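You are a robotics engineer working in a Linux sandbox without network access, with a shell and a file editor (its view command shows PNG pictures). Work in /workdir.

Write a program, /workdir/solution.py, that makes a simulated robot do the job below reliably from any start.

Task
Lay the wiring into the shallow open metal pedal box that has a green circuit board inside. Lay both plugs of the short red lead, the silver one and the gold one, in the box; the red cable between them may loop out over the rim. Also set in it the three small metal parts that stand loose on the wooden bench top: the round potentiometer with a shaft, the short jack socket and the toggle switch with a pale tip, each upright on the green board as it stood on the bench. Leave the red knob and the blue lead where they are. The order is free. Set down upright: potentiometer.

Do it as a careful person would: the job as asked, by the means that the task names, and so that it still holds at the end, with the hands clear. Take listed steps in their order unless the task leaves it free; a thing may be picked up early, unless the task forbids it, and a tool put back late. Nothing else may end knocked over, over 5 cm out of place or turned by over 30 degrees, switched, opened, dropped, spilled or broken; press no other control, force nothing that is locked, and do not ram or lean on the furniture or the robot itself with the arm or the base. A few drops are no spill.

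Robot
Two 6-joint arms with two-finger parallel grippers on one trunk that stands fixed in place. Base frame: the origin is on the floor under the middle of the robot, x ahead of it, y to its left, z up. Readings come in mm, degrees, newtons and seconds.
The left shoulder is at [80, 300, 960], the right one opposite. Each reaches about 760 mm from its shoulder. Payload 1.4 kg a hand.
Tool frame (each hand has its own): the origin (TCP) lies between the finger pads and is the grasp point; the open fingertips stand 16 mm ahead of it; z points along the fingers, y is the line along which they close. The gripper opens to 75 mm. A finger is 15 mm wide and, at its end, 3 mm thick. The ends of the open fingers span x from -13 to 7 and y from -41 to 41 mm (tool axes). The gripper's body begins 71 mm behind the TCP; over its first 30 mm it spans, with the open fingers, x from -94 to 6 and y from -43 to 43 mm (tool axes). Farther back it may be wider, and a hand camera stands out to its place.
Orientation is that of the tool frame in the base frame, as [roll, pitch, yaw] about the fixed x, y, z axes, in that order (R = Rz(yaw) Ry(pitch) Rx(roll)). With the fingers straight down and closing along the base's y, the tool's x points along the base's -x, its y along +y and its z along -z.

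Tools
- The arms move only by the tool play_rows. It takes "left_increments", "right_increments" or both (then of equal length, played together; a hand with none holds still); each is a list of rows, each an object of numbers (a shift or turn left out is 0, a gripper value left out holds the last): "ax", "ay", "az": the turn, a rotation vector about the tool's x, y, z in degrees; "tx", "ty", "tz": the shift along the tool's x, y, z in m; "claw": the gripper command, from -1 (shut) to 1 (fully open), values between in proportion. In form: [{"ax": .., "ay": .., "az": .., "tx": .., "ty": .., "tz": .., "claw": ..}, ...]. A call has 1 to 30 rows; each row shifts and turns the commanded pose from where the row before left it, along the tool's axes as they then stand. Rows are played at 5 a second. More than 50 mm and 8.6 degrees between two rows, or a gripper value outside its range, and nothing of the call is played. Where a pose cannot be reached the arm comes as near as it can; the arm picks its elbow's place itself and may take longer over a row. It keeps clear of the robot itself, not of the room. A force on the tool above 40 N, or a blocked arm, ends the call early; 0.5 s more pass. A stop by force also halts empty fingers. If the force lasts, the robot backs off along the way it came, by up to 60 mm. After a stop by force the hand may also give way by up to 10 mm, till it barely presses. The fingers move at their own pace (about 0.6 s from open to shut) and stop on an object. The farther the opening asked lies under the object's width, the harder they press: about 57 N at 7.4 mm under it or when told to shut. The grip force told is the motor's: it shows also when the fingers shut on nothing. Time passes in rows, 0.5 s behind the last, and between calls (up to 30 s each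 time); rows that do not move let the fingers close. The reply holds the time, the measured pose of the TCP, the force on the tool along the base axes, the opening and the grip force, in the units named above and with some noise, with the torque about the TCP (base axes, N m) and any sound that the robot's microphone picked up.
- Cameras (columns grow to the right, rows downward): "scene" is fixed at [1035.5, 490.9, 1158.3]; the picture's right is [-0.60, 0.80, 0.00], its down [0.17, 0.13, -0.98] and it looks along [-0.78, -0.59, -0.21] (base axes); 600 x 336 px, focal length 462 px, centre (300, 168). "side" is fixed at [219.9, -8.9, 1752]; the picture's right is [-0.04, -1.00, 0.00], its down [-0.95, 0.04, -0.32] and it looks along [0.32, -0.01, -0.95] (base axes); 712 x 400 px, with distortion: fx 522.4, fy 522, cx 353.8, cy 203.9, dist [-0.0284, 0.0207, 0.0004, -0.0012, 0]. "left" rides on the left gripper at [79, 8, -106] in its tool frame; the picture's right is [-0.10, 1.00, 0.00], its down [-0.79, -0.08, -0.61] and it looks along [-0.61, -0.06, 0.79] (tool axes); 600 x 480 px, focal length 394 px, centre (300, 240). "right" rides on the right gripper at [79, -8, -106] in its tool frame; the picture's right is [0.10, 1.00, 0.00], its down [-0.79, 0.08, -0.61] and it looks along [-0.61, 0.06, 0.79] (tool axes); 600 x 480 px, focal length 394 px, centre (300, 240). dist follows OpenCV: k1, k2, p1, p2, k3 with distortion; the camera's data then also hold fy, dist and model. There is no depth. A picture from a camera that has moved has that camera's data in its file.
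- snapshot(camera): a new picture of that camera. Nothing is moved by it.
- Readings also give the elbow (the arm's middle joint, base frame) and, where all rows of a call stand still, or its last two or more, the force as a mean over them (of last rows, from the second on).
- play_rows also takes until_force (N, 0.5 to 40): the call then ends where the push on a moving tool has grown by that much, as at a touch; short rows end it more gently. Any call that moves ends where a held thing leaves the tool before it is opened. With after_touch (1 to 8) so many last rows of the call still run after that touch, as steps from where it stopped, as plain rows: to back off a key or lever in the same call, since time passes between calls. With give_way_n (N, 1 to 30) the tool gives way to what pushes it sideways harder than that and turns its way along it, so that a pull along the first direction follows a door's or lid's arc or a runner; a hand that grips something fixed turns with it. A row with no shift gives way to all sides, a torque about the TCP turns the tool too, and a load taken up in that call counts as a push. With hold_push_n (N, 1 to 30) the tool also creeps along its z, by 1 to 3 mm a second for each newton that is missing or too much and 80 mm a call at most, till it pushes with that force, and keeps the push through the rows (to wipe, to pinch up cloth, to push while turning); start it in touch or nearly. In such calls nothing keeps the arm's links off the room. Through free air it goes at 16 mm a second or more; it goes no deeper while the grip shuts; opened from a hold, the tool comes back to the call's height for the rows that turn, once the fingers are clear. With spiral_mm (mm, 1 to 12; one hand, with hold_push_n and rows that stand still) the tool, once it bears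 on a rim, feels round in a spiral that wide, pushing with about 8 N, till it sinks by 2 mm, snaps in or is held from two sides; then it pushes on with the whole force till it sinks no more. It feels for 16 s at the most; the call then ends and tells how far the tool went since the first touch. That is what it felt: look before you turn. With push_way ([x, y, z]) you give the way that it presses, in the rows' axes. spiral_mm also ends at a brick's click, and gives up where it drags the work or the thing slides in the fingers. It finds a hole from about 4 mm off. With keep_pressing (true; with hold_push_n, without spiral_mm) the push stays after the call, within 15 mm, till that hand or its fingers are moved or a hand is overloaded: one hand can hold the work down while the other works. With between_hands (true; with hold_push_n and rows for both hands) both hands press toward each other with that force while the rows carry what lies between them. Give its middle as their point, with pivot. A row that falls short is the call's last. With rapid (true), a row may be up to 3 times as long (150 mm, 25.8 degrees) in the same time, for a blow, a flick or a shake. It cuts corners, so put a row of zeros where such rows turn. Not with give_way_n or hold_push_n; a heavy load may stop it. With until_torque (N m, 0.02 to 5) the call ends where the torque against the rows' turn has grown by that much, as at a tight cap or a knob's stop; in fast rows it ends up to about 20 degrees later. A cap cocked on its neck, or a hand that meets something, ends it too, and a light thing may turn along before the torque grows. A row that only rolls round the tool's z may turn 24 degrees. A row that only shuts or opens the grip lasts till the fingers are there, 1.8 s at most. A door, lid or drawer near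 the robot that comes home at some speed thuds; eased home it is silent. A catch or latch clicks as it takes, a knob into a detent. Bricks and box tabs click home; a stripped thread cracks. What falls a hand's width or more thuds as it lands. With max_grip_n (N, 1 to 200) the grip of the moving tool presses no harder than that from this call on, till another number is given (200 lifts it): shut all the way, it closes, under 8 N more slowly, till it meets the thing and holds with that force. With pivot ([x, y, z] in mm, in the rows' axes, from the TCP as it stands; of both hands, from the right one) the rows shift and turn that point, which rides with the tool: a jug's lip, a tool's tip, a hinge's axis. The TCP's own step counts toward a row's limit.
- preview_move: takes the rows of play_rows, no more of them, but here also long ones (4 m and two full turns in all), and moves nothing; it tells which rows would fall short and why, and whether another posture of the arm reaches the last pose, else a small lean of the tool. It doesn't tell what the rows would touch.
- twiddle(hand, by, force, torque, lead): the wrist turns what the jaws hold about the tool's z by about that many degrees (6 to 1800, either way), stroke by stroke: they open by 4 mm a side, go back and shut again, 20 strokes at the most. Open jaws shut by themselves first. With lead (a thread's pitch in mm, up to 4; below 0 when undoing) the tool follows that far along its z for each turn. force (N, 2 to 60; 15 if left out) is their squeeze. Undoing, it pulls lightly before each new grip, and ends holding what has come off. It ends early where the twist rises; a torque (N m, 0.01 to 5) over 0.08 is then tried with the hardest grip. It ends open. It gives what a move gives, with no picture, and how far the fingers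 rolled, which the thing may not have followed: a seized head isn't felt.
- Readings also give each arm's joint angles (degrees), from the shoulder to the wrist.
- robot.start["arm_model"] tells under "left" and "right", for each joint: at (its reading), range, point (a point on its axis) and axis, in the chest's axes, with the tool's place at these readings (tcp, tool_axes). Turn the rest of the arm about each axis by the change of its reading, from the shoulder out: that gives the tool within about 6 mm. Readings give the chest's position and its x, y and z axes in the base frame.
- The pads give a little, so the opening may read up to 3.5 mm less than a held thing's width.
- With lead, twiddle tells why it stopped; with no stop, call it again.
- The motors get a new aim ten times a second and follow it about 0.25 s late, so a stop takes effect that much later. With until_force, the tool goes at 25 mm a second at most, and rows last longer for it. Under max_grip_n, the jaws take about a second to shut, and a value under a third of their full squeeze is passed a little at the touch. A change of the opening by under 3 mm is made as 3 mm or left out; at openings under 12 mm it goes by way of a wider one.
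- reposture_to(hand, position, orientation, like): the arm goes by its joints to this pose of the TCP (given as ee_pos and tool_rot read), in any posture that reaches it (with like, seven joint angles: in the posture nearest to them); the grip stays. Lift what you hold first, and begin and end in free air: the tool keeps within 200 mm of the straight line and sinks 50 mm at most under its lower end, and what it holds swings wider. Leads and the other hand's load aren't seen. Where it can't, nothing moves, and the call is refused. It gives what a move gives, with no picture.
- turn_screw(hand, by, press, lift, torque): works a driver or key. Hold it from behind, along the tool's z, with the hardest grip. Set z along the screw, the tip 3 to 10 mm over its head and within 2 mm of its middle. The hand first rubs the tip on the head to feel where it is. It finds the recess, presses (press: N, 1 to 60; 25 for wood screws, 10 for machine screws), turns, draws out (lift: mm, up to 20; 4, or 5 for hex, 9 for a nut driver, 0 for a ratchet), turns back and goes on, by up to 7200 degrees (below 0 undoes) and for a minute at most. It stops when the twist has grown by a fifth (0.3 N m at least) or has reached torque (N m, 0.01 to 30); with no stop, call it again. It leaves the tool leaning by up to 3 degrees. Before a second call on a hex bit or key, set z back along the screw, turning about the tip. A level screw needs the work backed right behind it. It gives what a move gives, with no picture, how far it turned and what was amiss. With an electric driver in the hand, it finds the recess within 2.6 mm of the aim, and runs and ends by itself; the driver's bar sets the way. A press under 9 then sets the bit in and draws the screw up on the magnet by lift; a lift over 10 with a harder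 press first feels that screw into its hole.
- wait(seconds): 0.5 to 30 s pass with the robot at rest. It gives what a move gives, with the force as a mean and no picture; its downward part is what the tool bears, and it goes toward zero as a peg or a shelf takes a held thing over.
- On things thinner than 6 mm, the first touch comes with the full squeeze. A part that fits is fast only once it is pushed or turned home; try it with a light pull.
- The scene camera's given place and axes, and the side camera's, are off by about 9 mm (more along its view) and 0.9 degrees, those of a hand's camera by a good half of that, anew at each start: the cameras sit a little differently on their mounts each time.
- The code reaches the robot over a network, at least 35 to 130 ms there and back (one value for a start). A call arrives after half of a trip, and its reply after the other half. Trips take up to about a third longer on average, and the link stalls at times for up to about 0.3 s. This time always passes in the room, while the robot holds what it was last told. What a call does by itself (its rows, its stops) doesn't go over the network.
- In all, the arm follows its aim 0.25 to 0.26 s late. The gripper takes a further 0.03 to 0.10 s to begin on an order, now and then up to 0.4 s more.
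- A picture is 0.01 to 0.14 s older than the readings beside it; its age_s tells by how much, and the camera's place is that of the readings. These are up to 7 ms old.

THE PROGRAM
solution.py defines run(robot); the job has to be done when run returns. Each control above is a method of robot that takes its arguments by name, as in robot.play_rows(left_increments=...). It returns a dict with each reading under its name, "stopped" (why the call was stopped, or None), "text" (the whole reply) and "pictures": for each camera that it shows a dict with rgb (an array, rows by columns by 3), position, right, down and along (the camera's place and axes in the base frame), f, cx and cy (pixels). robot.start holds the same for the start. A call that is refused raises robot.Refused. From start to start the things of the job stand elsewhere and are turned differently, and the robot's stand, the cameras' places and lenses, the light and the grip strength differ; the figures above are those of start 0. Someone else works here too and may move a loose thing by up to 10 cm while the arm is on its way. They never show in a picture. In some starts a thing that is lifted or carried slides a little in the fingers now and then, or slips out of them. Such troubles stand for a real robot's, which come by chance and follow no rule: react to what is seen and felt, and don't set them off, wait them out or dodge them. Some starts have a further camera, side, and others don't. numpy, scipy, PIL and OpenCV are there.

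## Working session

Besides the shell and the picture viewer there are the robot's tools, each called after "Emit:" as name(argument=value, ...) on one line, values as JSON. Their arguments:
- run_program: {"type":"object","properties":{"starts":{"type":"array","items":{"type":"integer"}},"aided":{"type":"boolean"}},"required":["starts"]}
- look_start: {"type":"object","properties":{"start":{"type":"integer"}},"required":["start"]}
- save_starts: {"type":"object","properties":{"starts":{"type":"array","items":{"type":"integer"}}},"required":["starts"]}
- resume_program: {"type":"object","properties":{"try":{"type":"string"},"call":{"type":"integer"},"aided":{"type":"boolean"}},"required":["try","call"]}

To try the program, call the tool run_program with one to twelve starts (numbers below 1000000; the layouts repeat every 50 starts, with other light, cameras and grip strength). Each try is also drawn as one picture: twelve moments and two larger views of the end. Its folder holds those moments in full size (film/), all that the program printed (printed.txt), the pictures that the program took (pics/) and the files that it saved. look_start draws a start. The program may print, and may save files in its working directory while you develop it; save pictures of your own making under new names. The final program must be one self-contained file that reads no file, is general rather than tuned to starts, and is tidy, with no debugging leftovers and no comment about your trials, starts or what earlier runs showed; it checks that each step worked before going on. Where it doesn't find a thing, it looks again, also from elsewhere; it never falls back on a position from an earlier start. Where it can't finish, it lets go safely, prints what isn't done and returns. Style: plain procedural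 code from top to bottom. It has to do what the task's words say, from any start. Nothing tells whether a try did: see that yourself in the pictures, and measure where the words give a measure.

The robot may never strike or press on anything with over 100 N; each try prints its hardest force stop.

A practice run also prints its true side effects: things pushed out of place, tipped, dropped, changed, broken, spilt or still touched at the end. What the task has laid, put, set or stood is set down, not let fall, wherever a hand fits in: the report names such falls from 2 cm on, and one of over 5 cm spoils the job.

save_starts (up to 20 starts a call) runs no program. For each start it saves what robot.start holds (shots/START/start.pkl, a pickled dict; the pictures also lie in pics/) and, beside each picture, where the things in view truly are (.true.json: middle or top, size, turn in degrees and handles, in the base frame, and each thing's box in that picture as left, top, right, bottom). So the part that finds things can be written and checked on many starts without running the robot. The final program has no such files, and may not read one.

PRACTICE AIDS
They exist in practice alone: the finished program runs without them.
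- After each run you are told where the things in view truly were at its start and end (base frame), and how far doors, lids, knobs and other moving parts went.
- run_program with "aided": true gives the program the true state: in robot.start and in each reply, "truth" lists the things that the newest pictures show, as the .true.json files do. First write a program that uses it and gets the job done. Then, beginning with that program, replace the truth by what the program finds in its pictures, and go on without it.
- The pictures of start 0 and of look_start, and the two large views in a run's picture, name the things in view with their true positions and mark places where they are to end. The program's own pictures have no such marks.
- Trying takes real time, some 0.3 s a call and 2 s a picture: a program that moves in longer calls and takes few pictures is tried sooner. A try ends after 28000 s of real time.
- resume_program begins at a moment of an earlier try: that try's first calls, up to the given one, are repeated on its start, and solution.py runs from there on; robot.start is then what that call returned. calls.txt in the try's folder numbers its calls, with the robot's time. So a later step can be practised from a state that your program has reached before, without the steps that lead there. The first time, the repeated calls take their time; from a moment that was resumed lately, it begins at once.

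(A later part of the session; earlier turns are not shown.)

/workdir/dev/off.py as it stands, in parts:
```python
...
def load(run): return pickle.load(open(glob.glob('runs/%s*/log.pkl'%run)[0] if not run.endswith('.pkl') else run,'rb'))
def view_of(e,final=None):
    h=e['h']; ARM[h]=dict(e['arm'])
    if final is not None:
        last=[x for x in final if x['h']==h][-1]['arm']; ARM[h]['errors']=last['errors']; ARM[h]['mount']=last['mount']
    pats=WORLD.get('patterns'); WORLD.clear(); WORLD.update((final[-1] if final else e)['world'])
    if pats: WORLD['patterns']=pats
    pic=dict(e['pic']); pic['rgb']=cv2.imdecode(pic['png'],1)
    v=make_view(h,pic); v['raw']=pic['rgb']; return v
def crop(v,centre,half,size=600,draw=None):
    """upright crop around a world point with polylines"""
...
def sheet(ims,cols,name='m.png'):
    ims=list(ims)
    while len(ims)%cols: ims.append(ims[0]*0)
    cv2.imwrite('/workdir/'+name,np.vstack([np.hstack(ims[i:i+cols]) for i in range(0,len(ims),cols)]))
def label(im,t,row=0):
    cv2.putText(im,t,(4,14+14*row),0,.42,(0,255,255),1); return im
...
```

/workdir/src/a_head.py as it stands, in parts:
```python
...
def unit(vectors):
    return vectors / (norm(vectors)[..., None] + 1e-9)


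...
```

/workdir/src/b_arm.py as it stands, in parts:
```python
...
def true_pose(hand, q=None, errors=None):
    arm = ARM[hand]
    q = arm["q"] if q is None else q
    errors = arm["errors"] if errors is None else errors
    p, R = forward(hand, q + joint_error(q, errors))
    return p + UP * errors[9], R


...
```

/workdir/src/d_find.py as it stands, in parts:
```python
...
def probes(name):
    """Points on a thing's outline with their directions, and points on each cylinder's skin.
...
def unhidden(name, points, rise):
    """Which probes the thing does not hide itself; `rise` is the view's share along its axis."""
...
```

View /workdir/m.png

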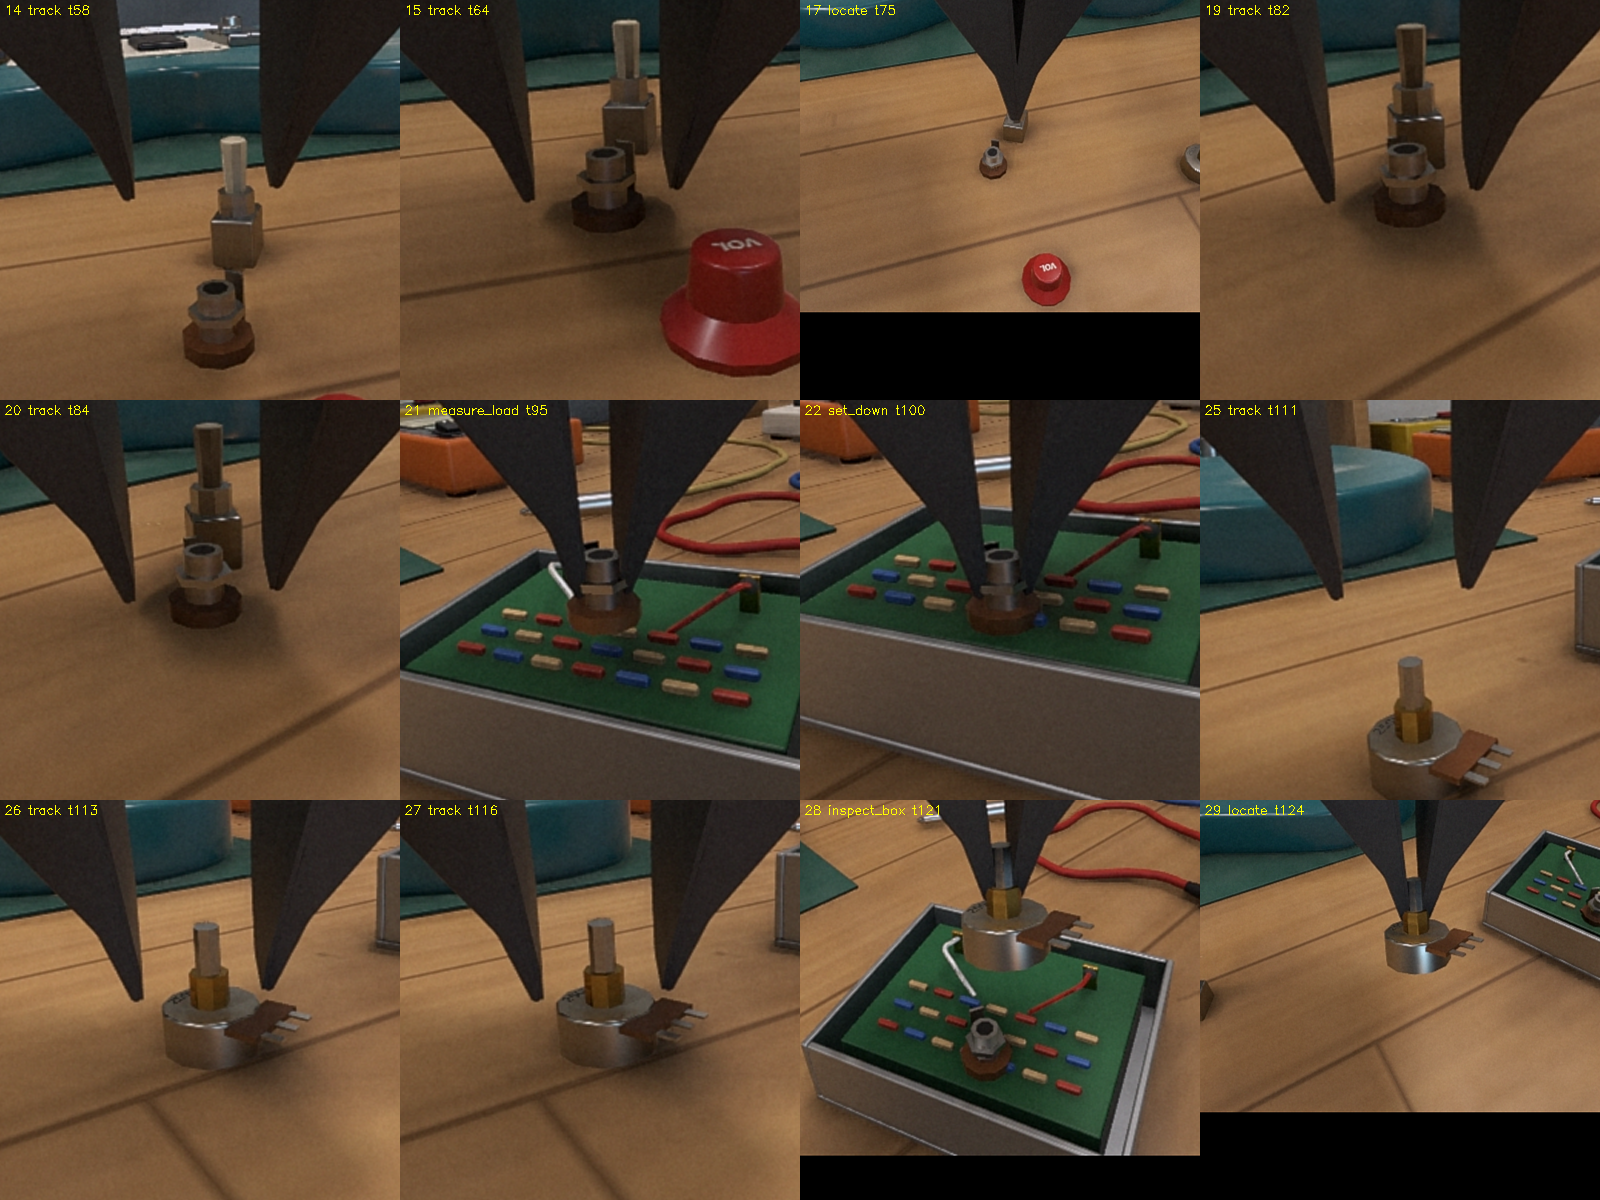

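```bash
cd /workdir && cut -c1-220 runs/012_start0/notes.txt; for s in 1 2 4 6; do echo == $s; grep -E 'closed|TROUBLE|STOPPED|touched|truth|layout|inspect|load|box' runs/014_start$s/notes.txt | cut -c1-110; done
```

```text
left [-0.  -0.5  0.1  0.8  0.5 -3.5 -0.   0.1  1.2  2.8 -0.3  0.2  0.1] [-1.1  5.5  1.3] 5 0.8422776116652936 [583.9 -31.9 860. ] -2.726218998656869
potentiometer (14, 0, 44, 25) before [ -0.9  -0.2 -14.2] 0 closed [ -0.7  -1.4 -14.3] 1 moved [ 0.4 -0.9  0. ] w 4.6 lifted [ -1.2  -1.8 -14.7] 1 end tilt 0
potentiometer (14, 5, 44, 25) before [ -4.1   0.1 -11.1] 0 closed [ -7.5  -2.1 -11.5] 1 moved [-2.4 -2.1  0. ] w 4.1 lifted [ -7.4  -2.6 -12.3] 1 end tilt 0
potentiometer (14, -4, 44, 25) before [  3.7   0.2 -12.3] 0 closed [  3.1  -1.9 -12.7] 1 moved [-0.1 -2.2  0. ] w 4.8 lifted [  2.6  -2.3 -13.1] 1 end tilt 0
potentiometer (14, 3, 25, 25) before [ -4.4   0.4 -14.3] 0 closed [ -7.1  -1.  -14.3] 0 moved [-2.8 -1.2  0. ] w 0.0 lifted [ -3.8  -1.  -21.4] 0 end tilt 0
potentiometer (14, 3, 44, 7) before [ -3.3  -0.3 -13.6] 0 closed [ -4.   -2.  -14.1] 1 moved [-0.5 -1.3  0. ] w 5.0 lifted [ -3.6  -0.9 -14.7] 1 end tilt 0
potentiometer (3, 2, 35, 25) before [-3.5 -0.2 -2.8] 0 closed [-3.6 -2.7 -2.6] 0 moved [-0.1 -2.2  0. ] w 21.4 lifted [-4.1 -2.6 -3.8] 1 end tilt 0
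spare jack (6, 0, 44, 25) before [-0.3 -0.3 -4.9] 0 closed [-0.6 -2.2 -5.8] 0 moved [ 0.5 -1.9  0. ] w 7.9 lifted [-1.2 -2.8 -6.7] 1 end tilt 0
spare jack (6, 4, 44, 25) before [-4.6  0.5 -5.4] 0 closed [-5.7 -2.6 -6. ] 1 moved [-0.2 -3.2  0. ] w 7.7 lifted [-5.2 -3.6 -6.9] 1 end tilt 0
spare jack (6, -4, 44, 25) before [ 4.2  0.6 -5.4] 0 closed [ 3.3 -2.  -6.1] 0 moved [ 0.8 -2.9  0. ] w 7.7 lifted [ 2.7 -1.9 -6.7] 1 end tilt 0
spare jack (6, 2, 25, 25) before [-2.  0. -4.] 0 closed [-15.5  -5.4  -4.3] 0 moved [-14.   -5.8   0. ] w 0.0 lifted [-11.8  -6.3 -13. ] 0 end tilt 0
spare toggle (24, 0, 44, 25) before [  0.6   0.3 -24.7] 0 closed [ -0.5  -1.  -21.9] 1 moved [-0.8 -1.2  0. ] w 6.5 lifted [ -0.6  -2.8 -22.1] 1 end tilt 0
spare toggle (24, 5, 44, 25) before [ -5.2  -0.1 -22.6] 0 closed [ -6.5  -1.9 -22.7] 2 moved [-0.5 -2.2  0. ] w 6.0 lifted [ -6.7  -1.8 -23.4] 2 end tilt 0
spare toggle (20, -4, 44, 25) before [  4.    0.  -19.3] 0 closed [  2.1  -1.6 -19.4] 2 moved [-0.5 -2.2  0. ] w 6.2 lifted [  1.   -2.7 -20.1] 2 end tilt 0
spare toggle (5, 2, 40, 25) before [-3.   1.5 -4.4] 0 closed [-8.   1.2 -3.4] 0 moved [-3.7 -1.9  0. ] w 17.3 lifted [-8.7 -0.9 -4.9] 2 end tilt 0
== 1
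[13] layout 6.5 [497.6  30.5 887.5] 0
[15] closed 8.1
[16] load jack 1 [ 1.7 -0.  -0. ] [-0. -0.  1.] 1 0.46 | err [-2.7 -0.2  0.6] tilt 2 yaw 53.0
[16] hover box 53 [-1.8 -0.1  0.8] [-0.3 -0.3  0. ]
[16] touched [-0.3  0.4  0.3]
[17]    truth | err [-2.1  0.1 -0.5] tilt 2 yaw 52.0
[18] box 64 [ 0.9  2.2 -0.7] [ 0.1 -0.1  0.2]
[18] inspect jack 0 [ 1.7  0.1 -0.5] 0.62 | err [-0.4  0.2 -1. ] tilt 0 yaw 52.0
[20] layout 6.5 [545.7  67.2 887.5] 0
[23] closed 4.6
[24] load potentiometer 1 [ 0.7  0.2 -1.4] [-0.  0.  1.] 1 0.52 | err [-3.1 -1.8  0.1] tilt 2 yaw -133.0
[24] hover box 49 [-3.4 -1.2  0.6] [ 0.1 -0.1 -0.2]
[24] touched [-1.2  0.8 -0.1]
[25]    truth | err [-1.2 -2.2 -1.5] tilt 0 yaw -134.0
[26] box 61 [-1.8 -2.5 -0.2] [ 0.  -0.1 -0.4]
[26] inspect jack 0 [-0.6  0.6  1.4] 0.57 | err [-1.   0.8  0.4] tilt 0 yaw 52.0
[26] inspect potentiometer 0 [0.3 2.4 0.9] 0.53 | err [-1.   0.2  0.4] tilt 0 yaw -134.0
[27] layout 5.1 [517.8  50.4 887.5] 0
[30] closed 6.5
[31] load toggle 1 [-0.8  1.3  3.8] [ 0. -0.  1.] 4 0.32 | err [-2.5  0.9  0.5] tilt 2 yaw -168.0
[31] load toggle 3 [-0.1  2.5  3.6] [ 0.  -0.1  1. ] 5 0.33 | err [-1.7  1.3  0.2] tilt 2 yaw -168.0
[31] hover box 37 [-1.6  0.4  0.5] [ 0.1 -0.   0. ]
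[31] touched [ 0.1 -0.   1.1]
[32]    truth | err [-1.7  0.8 -5.5] tilt 1 yaw -168.0
[33] box 53 [ 1.1  1.9 -0.9] [ 0.1 -0.   0.3]
[33] inspect jack 0 [-0.  -0.1 -0.6] 0.61 | err [-1.   0.7 -0.2] tilt 0 yaw 52.0
[33] inspect potentiometer 0 [-0.   0.2 -0.7] 0.52 | err [-1.   0.4 -0.3] tilt 0 yaw -134.0
[33] inspect toggle 0 [ 3.1 -0.9  0.7] 0.66 | err [-1.6  0.8  0.2] tilt 0 yaw -166.0
[36] layout 4.8 [565.9  38.9 895. ] 13
[38] closed 14.0
[39] load silver plug 1 [-2.7 -0.4  0.8] [1.  0.2 0. ] 0 0.5 | err [-0.1 -0.5 -0.9] tilt 89 yaw -87.0
[39] hover box 32 [-0.5 -0.2 -1.1] [ 0.1 -0.2 -0.3]
[39] touched [-0.5 -0.5  1.5]
[40]    truth | err [ 1.3  0.2 -1. ] tilt 89 yaw -97.0
[41] box 39 [-0.1 -0.6 -0.2] [ 0.1 -0.  -0.4]
[41] inspect jack 0 [-0.2 -1.2  0.3] 0.73 | err [-1.2 -0.4  0.1] tilt 0 yaw 52.0
[41] inspect potentiometer 0 None 0 
[41] inspect toggle 0 [ 0.7 -1.2 -0.5] 0.57 | err [-1.  -0.4 -0.4] tilt 0 yaw -166.0
[41] inspect silver plug 0 [ 1.9  1.  -1.6] 0.55 | err [ 3.2  1.9 -3.3] tilt 92 yaw -56.0
[42] box 31 [ 0.3 -1.6  0.6] [0.3 0.5 0.1]
[42] inspect potentiometer 25 [ 1.7  0.4 -0.8] 0.42 | err [ 0.7  0.7 -1.2] tilt 0 yaw -134.0
[43] layout 4.2 [560.7   9.5 895. ] 3
[46] closed 13.8
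[47] load gold plug 1 [1.  0.9 0.2] [1.  0.1 0. ] 1 0.62 | err [ 1.5  1.9 -1.9] tilt 88 yaw -91.0
[47] hover box 17 [-3.   0.3  0.5] [-1.1  0.4 -0.6]
[47] touched [ 0.3 -0.8 -0.1]
[48]    truth | err [ 2.3  3.3 -1. ] tilt 89 yaw -87.0
[49] box 25 [-1.   1.3  0.6] [ 0.3  0.1 -0.1]
[49] inspect jack 0 [ 1.2  1.  -0.6] 0.71 | err [ 0.  -0.4 -0.5] tilt 0 yaw 52.0
[49] inspect potentiometer 0 None 0 
[49] inspect toggle 0 [ 1.1  1.  -0.4] 0.57 | err [ 0.2  0.6 -0.8] tilt 0 yaw -167.0
[49] inspect silver plug 0 [-6.3  9.7  0.9] 0.51 | err [ 2.   0.9 -0.8] tilt 90 yaw 104.0
[49] inspect gold plug 0 [ 2.2  4.8 -3.6] 0.62 | err [ 4.5  1.9 -4.6] tilt 90 yaw 86.0
[50] box 18 [ 3.   0.9 -2.3] [-0.4 -0.8 -0.8]
[50] inspect potentiometer 25 [ 1.  -1.7 -0.3] 0.41 | err [ 1.7 -1.  -1.5] tilt 0 yaw -134.0
== 2
[13] layout 7.1 [551.  -71.1 887.5] 0
[15] closed 8.1
[16] load jack 1 [-0.  -0.2 -0.8] [-0.1  0.   1. ] 1 0.46 | err [-0.6  0.9  0.9] tilt 4 yaw 67.0
[16] hover box 57 [ 2.  -0.  -0.1] [-0.1 -0.   0.1]
[16] touched [-0.1 -0.2  0.4]
[17]    truth | err [ 0.4  1.6 -0.5] tilt 1 yaw 66.0
[18] box 63 [1.6 1.7 0.4] [0.  0.  0.2]
[18] inspect jack 0 [-0.  -1.5  0.3] 0.67 | err [ 0.4  0.1 -0.2] tilt 0 yaw 66.0
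[19] layout 7.6 [577.8 -57.8 887.5] 0
[21] closed 4.5
[22] load potentiometer 1 [ 1.5 -1.3 -1.8] [-0.  0.  1.] 1 0.65 | err [ 1.3 -2.1 -0.4] tilt 1 yaw -53.0
[22] hover box 55 [-1.2 -1.3  0.5] [ 0.2 -0.1  0.1]
[22] touched [-0.5  1.3  0.7]
[23]    truth | err [ 1.6 -3.7 -2.5] tilt 1 yaw -50.0
[24] box 60 [ 0.1 -0.3  0.3] [ 0.1  0.2 -0. ]
[24] inspect jack 0 [-0.2 -0.   0.1] 0.61 | err [ 0.2  0.1 -0.1] tilt 0 yaw 66.0
[24] inspect potentiometer 0 [-0.1  2.9 -0.4] 0.5 | err [ 0.4 -0.8 -0.9] tilt 0 yaw -49.0
[25] layout 6.5 [605.8 -45.5 887.5] 0
[29] closed 6.5
[30] load toggle 1 [-2.1  1.3 -1.2] [ 0.1 -0.   1. ] 7 0.7 | err [-2.3  0.3  0.3] tilt 3 yaw 133.0
[30] hover box 32 [-1.1 -0.4  1.2] [ 0.2  0.2 -0.1]
[31] load toggle 1 [-0.3  0.5  0.1] [-0. -0.  1.] 0 0.64 | err [-1.2  1.7  1.3] tilt 7 yaw 97.0
[31] hover box 33 [-0.7 -0.2  1.7] [0.2 0.1 0.1]
[31] touched [-0.8  0.1  1.5]
[32]    truth | err [ 0.5  2.  -2.5] tilt 6 yaw 97.0
[33] box 55 [-2.2 -2.   0.5] [ 0.3  0.  -0.1]
[33] inspect jack 0 [ 0.1 -0.1 -0. ] 0.64 | err [ 0.3 -0.  -0.1] tilt 0 yaw 66.0
[33] inspect potentiometer 0 [-0.1 -0.   0.2] 0.49 | err [ 0.3 -0.8 -0.7] tilt 0 yaw -49.0
[33] inspect toggle 0 [ 7.9 -7.7 -3.4] 0.63 | err [ 6.4 -3.7 -3.9] tilt 0 yaw 96.0
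[37] layout -1.5 [586.1 -92.8 895. ] 3
[39] closed 13.7
[40] load silver plug 1 [0.  0.6 0.6] [1.  0.1 0. ] 1 0.44 | err [1.  2.  0.5] tilt 89 yaw 157.0
[40] hover box 30 [1.7 2.2 0.7] [ 0.1 -0.   0. ]
[40] touched [ 0.2 -1.   1.5]
[41]    truth | err [ 1.1  4.  -1. ] tilt 91 yaw 54.0
[42] box 36 [0.5 0.4 0.1] [ 0.  -0.1  0.1]
[42] inspect jack 0 [-0.2  0.5 -0.7] 0.41 | err [ 0.2  0.5 -0.8] tilt 0 yaw 66.0
[42] inspect potentiometer 0 [-0.4  0.6 -0. ] 0.44 | err [-0.1 -0.2 -0.7] tilt 0 yaw -49.0
[42] inspect toggle 0 [-4.5  4.4  2.4] 0.47 | err [ 1.9  0.6 -1.5] tilt 0 yaw 96.0
[42] inspect silver plug 0 [-1.5  2.4 -0.6] 0.54 | err [ 1.8  0.5 -1.5] tilt 91 yaw -88.0
[43] layout -3.5 [ 581.5 -122.7  895. ] -4
[46] closed 13.4
[47] load gold plug 1 [-0.7  0.2 -3.2] [ 1.  -0.  -0.2] 7 0.49 | err [-0.1  0.7 -1.3] tilt 92 yaw -77.0
[47] hover box 19 [-0.9  1.3  1.2] [-0.7 -0.8 -0.4]
[48] load gold plug 1 [ 2.5 -0.  -0.8] [ 1.  -0.1 -0. ] 1 0.46 | err [ 3.2  0.5 -0.6] tilt 82 yaw -145.0
[48] hover box 11 [15.1  0.8 -1.9] [3.3 0.5 3. ]
[48] touched [-0.3 -1.   0.2]
[49]    truth | err [ 4.2  2.1 -2. ] tilt 82 yaw -148.0
[50] box 20 [ 0.2 -0.5  0.1] [-0.1 -0.2 -0.4]
[50] inspect jack 0 [ 0.7 -0.1 -0.4] 0.69 | err [ 0.9  0.3 -1.2] tilt 0 yaw 66.0
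[50] inspect potentiometer 0 [-0.1 -0.9  0.2] 0.48 | err [-0.2 -1.1 -0.4] tilt 0 yaw -49.0
[50] inspect toggle 0 [-0.6 -0.8  0.3] 0.55 | err [ 1.3 -0.2 -1.1] tilt 0 yaw 96.0
[50] inspect silver plug 0 [ 1.2  7.3 -3.2] 0.57 | err [ 4.9  1.6 -5. ] tilt 90 yaw 100.0
[50] inspect gold plug 0 [ 1.9 -1.8 -3.9] 0.67 | err [ 4.1 -0.1 -5. ] tilt 90 yaw 86.0
[51] box 21 [0.9 1.3 0.1] [-0.2 -0.2 -0.3]
[52] box 31 [ 2.8  1.3 -1.9] [-0.1 -0.6 -0.3]
== 4
[13] layout 6.7 [583.8 -48.2 887.5] 0
[15] closed 7.9
[16] load jack 1 [ 0.6 -0.3 -2.5] [-0.  0.  1.] 2 0.53 | err [ 0.  -2.4  0.3] tilt 3 yaw -2.0
[16] hover box 50 [-1.6  0.1  1.2] [-0.3  0.3 -0.7]
[16] touched [-0.4  0.6  0.6]
[17]    truth | err [ 0.9 -2.7 -0.5] tilt 1 yaw -2.0
[18] box 64 [-0.5 -1.2 -0.4] [0.3 0.1 0. ]
[18] inspect jack 0 [-2.1  2.2  0.4] 0.72 | err [-1.3 -0.5 -0.1] tilt 0 yaw -2.0
[19] layout 5.2 [558.8 -63.  887.5] 0
[20] TROUBLE the potentiometer is no longer where it was
[21] box 64 [-0.4 -0.2 -0.7] [ 0.3  0.1 -0. ]
[21] inspect jack 0 [ 0.2  0.  -0.4] 0.71 | err [-1.1 -0.5 -0.6] tilt 0 yaw -2.0
[22] layout 5.2 [558.6 -63.1 887.5] 0
[25] closed 4.9
[26] load potentiometer 1 [ 0.6 -0.9 -1.1] [0. 0. 1.] 3 0.5 | err [ 2.6 -3.  -1.1] tilt 2 yaw -33.0
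[26] hover box 45 [ 0.3 -0.6  0.2] [0.2 0.1 0.1]
[26] touched [ 0.6  0.4 -0.2]
[27]    truth | err [ 2.5 -2.2 -0.5] tilt 1 yaw -33.0
[28] box 49 [ 0.6 -0.1 -0.7] [0.2 0.1 0. ]
[28] inspect jack 0 [-0.1  0.1  0.2] 0.72 | err [-1.7 -0.2 -0.3] tilt 0 yaw -2.0
[28] inspect potentiometer 0 [-2.5  2.4 -0.3] 0.56 | err [-0.2  0.  -0.8] tilt 0 yaw -33.0
[29] layout 3.9 [532.4 -78.3 887.5] 0
[31] closed 6.4
[32] load toggle 1 [-2.   0.4  3.6] [0. 0. 1.] 4 0.23 | err [-1.6 -0.5 -0.3] tilt 3 yaw -69.0
[32] load toggle 3 [-4.9  2.5  4. ] [ 0.1 -0.   1. ] 7 0.24 | err [-3.5  1.   0.1] tilt 3 yaw -69.0
[32] hover box 47 [-0.4 -0.3 -0.5] [ 0.2 -0.   0. ]
[32] touched [-1.   0.9 -1.9]
[33]    truth | err [ 1.8 -1.8 -1.5] tilt 0 yaw -68.0
[34] box 41 [ 2.1  3.2 -0.8] [ 0.2 -0.   0.3]
[34] inspect jack 0 [-0.5  0.2  0.1] 0.69 | err [-2.1 -0.  -0.2] tilt 0 yaw -2.0
[34] inspect potentiometer 0 [ 0.4 -0.3 -0.5] 0.56 | err [ 0.1 -0.3 -1.3] tilt 0 yaw -33.0
[34] inspect toggle 0 [-2.   0.7 -0.5] 0.7 | err [-0.3 -0.  -1. ] tilt 0 yaw -68.0
[37] layout 4.4 [598.3 -75.4 895. ] 12
[39] closed 14.2
[40] load silver plug 1 [ 0.3  0.2 -0.4] [1.  0.2 0. ] 1 0.49 | err [-0.8 -0.  -0.1] tilt 89 yaw -93.0
[40] hover box 37 [-2.3 -0.3 -0. ] [ 0.3 -0.1 -0.3]
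[40] touched [ 1.  -1.4  0.9]
[41]    truth | err [-0.1  0.3 -1. ] tilt 90 yaw -79.0
[42] box 51 [-2.3  0.4  0.7] [ 0.1 -0.2 -0.2]
[42] inspect jack 0 [ 3.2  0.6 -0.5] 0.45 | err [ 1.1  0.7 -0.8] tilt 0 yaw -2.0
[42] inspect potentiometer 0 [-0.5  0.2  1.7] 0.29 | err [-0.3 -0.1  0.4] tilt 0 yaw -33.0
[42] inspect toggle 0 [ 0.2 -0.5  1.4] 0.53 | err [-0.1 -0.5  0.4] tilt 0 yaw -68.0
[42] inspect silver plug 0 [ 4.2  1.5 -1.3] 0.62 | err [ 4.   1.3 -2.8] tilt 93 yaw -56.0
[43] box 39 [ 1.2 -1.8  1. ] [ 0.1  0.2 -0. ]
[43] inspect potentiometer 25 [0.1 0.7 1.4] 0.55 | err [0.2 0.4 0.1] tilt 0 yaw -33.0
[44] layout 3.7 [ 593.6 -103.6  895. ] 6
[48] closed 13.7
[49] load gold plug 1 [-3.6 -1.1 -0.9] [1.  0.2 0. ] 2 0.54 | err [ 3.8  1.2 -2. ] tilt 90 yaw -85.0
[49] hover box 28 [ 0.6  1.3 -0.8] [ 0.5 -0.5 -0.4]
[49] touched [-1.  -0.5  0.3]
[50]    truth | err [ 5.5  0.7 -1. ] tilt 90 yaw -79.0
[51] box 42 [-1.3  1.5 -0. ] [ 0.1 -0.1  0. ]
[51] inspect jack 0 [-1.  0.  0.] 0.43 | err [ 0.1  0.7 -0.7] tilt 0 yaw -2.0
[51] inspect potentiometer 0 [-0.9 -1.   0.2] 0.29 | err [-0.6 -0.6  0.3] tilt 0 yaw -33.0
[51] inspect toggle 0 [ 0.9  0.3 -1.3] 0.51 | err [ 0.8 -0.2 -0.9] tilt 0 yaw -68.0
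[51] inspect silver plug 0 [-10.7   5.7   0.2] 0.54 | err [ 1.8  0.7 -2. ] tilt 90 yaw 112.0
[51] inspect gold plug 0 [-0.7  1.1 -3.4] 0.68 | err [ 4.8  1.  -3.6] tilt 90 yaw 95.0
[52] box 31 [ 0.8 -2.1  1.3] [ 0.1  0.5 -0.1]
[52] inspect potentiometer 25 [ 0.1 -0.1  0.3] 0.57 | err [0.3 0.3 0.3] tilt 0 yaw -33.0
== 6
[13] layout 7.1 [479.3  -4.3 887.5] 0
[16] closed 7.8
[17] load jack 1 [-2.4  0.6 -2.2] [-0. -0.  1.] 2 0.62 | err [ 0.1 -0.6  0.4] tilt 2 yaw 135.0
[17] hover box 49 [ 0.5 -0.3  0.4] [-0.1 -0.1  0.2]
[17] touched [0.  0.8 0.2]
[18]    truth | err [ 1.  -0.5 -0.5] tilt 1 yaw 135.0
[19] box 65 [ 1.1  1.  -0.5] [-0.1  0.   0.2]
[19] inspect jack 0 [-1.6  0.6  0.5] 0.82 | err [-0.6  0.1 -0. ] tilt 0 yaw 135.0
[20] layout 6.8 [506.6   6.4 887.5] 0
[22] closed 5.0
[23] load potentiometer 1 [ 0.3 -0.9 -1.2] [0. 0. 1.] 2 0.59 | err [-0.9 -1.8 -0.2] tilt 2 yaw -29.0
[23] hover box 52 [-1.2 -1.9  0.5] [0.1 0.  0. ]
[23] touched [-0.1  0.2 -0.5]
[24]    truth | err [-0.8 -1.7 -0.5] tilt 2 yaw -29.0
[25] box 60 [-1.8 -2.5 -0.5] [-0.  -0.  -0.2]
[25] inspect jack 0 [ 0.3 -0.1 -0.3] 0.78 | err [-0.1  0.4 -0.3] tilt 0 yaw 135.0
[25] inspect potentiometer 0 [ 1.9  1.3 -1.2] 0.48 | err [ 1.5 -1.5 -1.7] tilt 0 yaw -29.0
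[26] layout 6.2 [534.7  13.1 887.5] 0
[28] closed 6.3
[29] load toggle 1 [ 0.4  0.6 -0.8] [ 0.1 -0.1  1. ] 9 0.41 | err [ 2.6  0.6 -1.2] tilt 1 yaw -41.0
[29] hover box 45 [0.4 0.9 1. ] [ 0.1 -0.   0.4]
[30] load toggle 1 [-1.6  0.6  0.4] [-0. -0.  1.] 1 0.48 | err [ 1.3 -1.1 -0.8] tilt 9 yaw -81.0
[30] hover box 46 [0.5 0.3 0.7] [-0.5  0.1  0.1]
[30] touched [-0.8  0.8  1.1]
[31]    truth | err [ 1.5 -1.9 -2.5] tilt 9 yaw -85.0
[32] box 55 [ 0.1  0.9 -0.4] [ 0.4 -0.1  0.2]
[32] inspect jack 0 [-0.2  0.2  0.2] 0.82 | err [-0.2  0.6 -0. ] tilt 0 yaw 135.0
[32] inspect potentiometer 0 [0.1 0.3 0.1] 0.5 | err [ 1.6 -1.1 -1.7] tilt 0 yaw -29.0
[32] inspect toggle 0 [ 3.8 -2.9 -2.8] 0.72 | err [ 3.4 -1.8 -3.3] tilt 0 yaw -87.0
[35] layout 1.8 [511.8 -26.4 895. ] 1
[37] closed 13.7
[38] load silver plug 1 [ 0.8 -0.  -0.6] [1. 0. 0.] 1 0.48 | err [ 1.6 -0.1  0.8] tilt 89 yaw -129.0
[38] hover box 33 [1.  0.  0.6] [ 0.1 -0.5 -0.4]
[38] touched [-1.  -0.4  1.3]
[39]    truth | err [3.2 0.8 0. ] tilt 90 yaw -95.0
[40] box 32 [ 1.5 -0.5 -0.1] [ 0.1 -0.1 -0.2]
[40] inspect jack 0 None 0 
[40] inspect potentiometer 0 [-1.3  0.7  1.1] 0.52 | err [ 0.3 -0.5 -0.6] tilt 0 yaw -29.0
[40] inspect toggle 0 [-4.   0.2  3.8] 0.18 | err [-0.6 -1.6  0.5] tilt 0 yaw -87.0
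[40] inspect silver plug 0 [-2.1 -1.3 -0.7] 0.55 | err [ 1.   0.9 -1.6] tilt 91 yaw -62.0
[41] box 27 [-1.4  0.2  2.6] [0.7 1.7 0.1]
[41] inspect jack 25 [ 1.4  0.2 -0.1] 0.49 | err [ 1.2  0.9 -0.1] tilt 0 yaw 135.0
[41] inspect toggle 25 [-1.5  1.8  2.8] 0.46 | err [ 1.9 -0.  -0.6] tilt 0 yaw -87.0
[42] layout 3.7 [505.6 -55.8 895. ] 2
[45] closed 13.4
[46] load gold plug 1 [-1.8 -0.3  1.2] [ 1.  0. -0.] 1 0.59 | err [ 2.   0.2 -1.2] tilt 90 yaw -88.0
[46] hover box 15 [-1.2 -0.3  1.5] [-1.1 -0.6 -1. ]
[46] touched [-1.4 -0.7  1.5]
[47]    truth | err [ 5.4  0.7 -2. ] tilt 90 yaw -84.0
[48] box 24 [ 0.7  1.9 -0.9] [ 0.7 -0.5  0.7]
[48] inspect jack 0 [-1.5 -0.5 -0.2] 0.54 | err [-0.5 -0.1 -0.4] tilt 0 yaw 135.0
[48] inspect potentiometer 0 [-0.4 -0.3  0. ] 0.53 | err [-0.5 -0.7 -0.6] tilt 0 yaw -29.0
[48] inspect toggle 0 [-1.5 -0.8  0.2] 0.22 | err [-0.1 -0.2 -0.4] tilt 0 yaw -87.0
[48] inspect silver plug 0 [-5.4  8.3 -3.3] 0.56 | err [ 2.5  2.1 -5.2] tilt 90 yaw -96.0
[48] inspect gold plug 0 [-4.7  1.1 -0.8] 0.61 | err [ 0.5  0.2 -1.8] tilt 91 yaw -63.0
[49] box 22 [ 1.2 -0.6 -0.1] [ 1.4  0.2 -0.7]
[49] inspect toggle 25 [-0.5 -1.9 -0.3] 0.47 | err [ 0.9 -1.3 -0.9] tilt 0 yaw -87.0
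```

```bash
cd /workdir && python - <<'E'
exec(open('/workdir/dev/off.py').read())
L=load('014_start5'); ims=[]
for i,e in enumerate(L):
    v=view_of(e); ims.append(label(cv2.resize(v['raw'][::-1,::-1,::-1],(500,400)),str(i)))
views=[view_of(e) for e in L[1:]]
b=np.max([v['rgb'][...,0] for v in views],axis=0)
ims.append(cv2.resize(np.uint8(np.clip(np.dstack([b]*3)[::-1,::-1]*1.3,0,255)),(500,400)))
sheet(ims,4)
E
```

```text
(no output)
```

View /workdir/m.png

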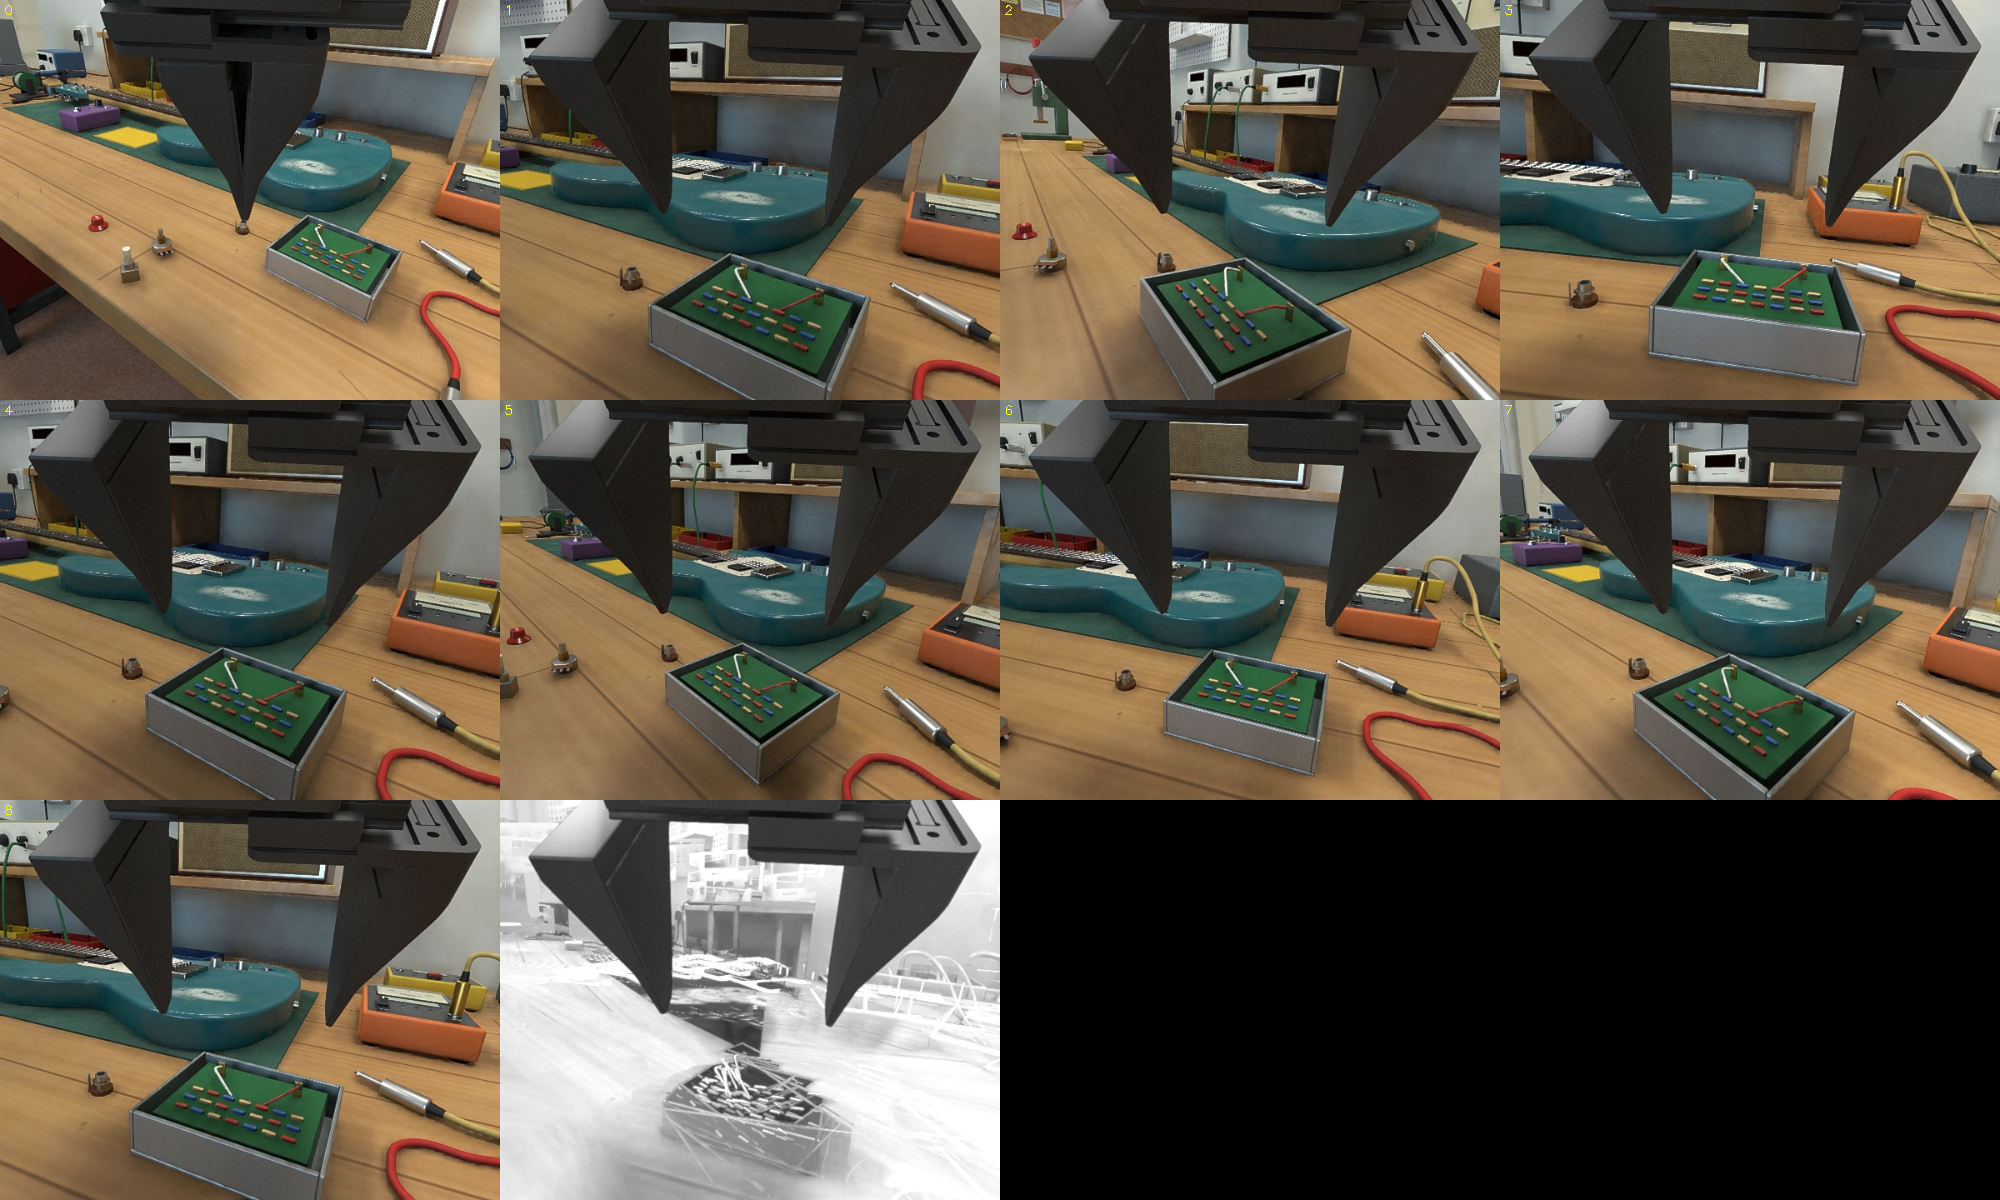

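```bash
cd /workdir && cat > dev/t11.py <<'E'
exec(open('/workdir/dev/off.py').read())
ims=[]
def outline(v,name,p,u):
    pts,tan,_=probes(name); o=p-v['eye']; side=unit(np.cross(o,u)); fr=np.array([side,np.cross(side,u),u])
    free=unhidden(name,pts,np.array([-(u@unit(o))]))[0]
    return [([q],(0,255,0)) for q in p+pts[free]@fr]
for run,idx in (('014_start1',(29,30,31)),('014_start4',(30,31,32)),('014_start2',(28,29,30)),('014_start6',(27,28,29))):
    L=load(run)
    for i in idx:
        e=L[i]; v=view_of(e); p,R=true_pose(e['h'],v['q']); ld=e['arm']['load']
        o,u=(p+R@ld[1],R@ld[2]) if ld else L[i+1]['seen']['toggle']
        ims.append(label(crop(v,o+u*20,90,500,outline(v,'toggle',o,u)),'%s %d'%(run,i)))
sheet(ims,3)
E
python dev/t11.py
```

```text
(no output)
```

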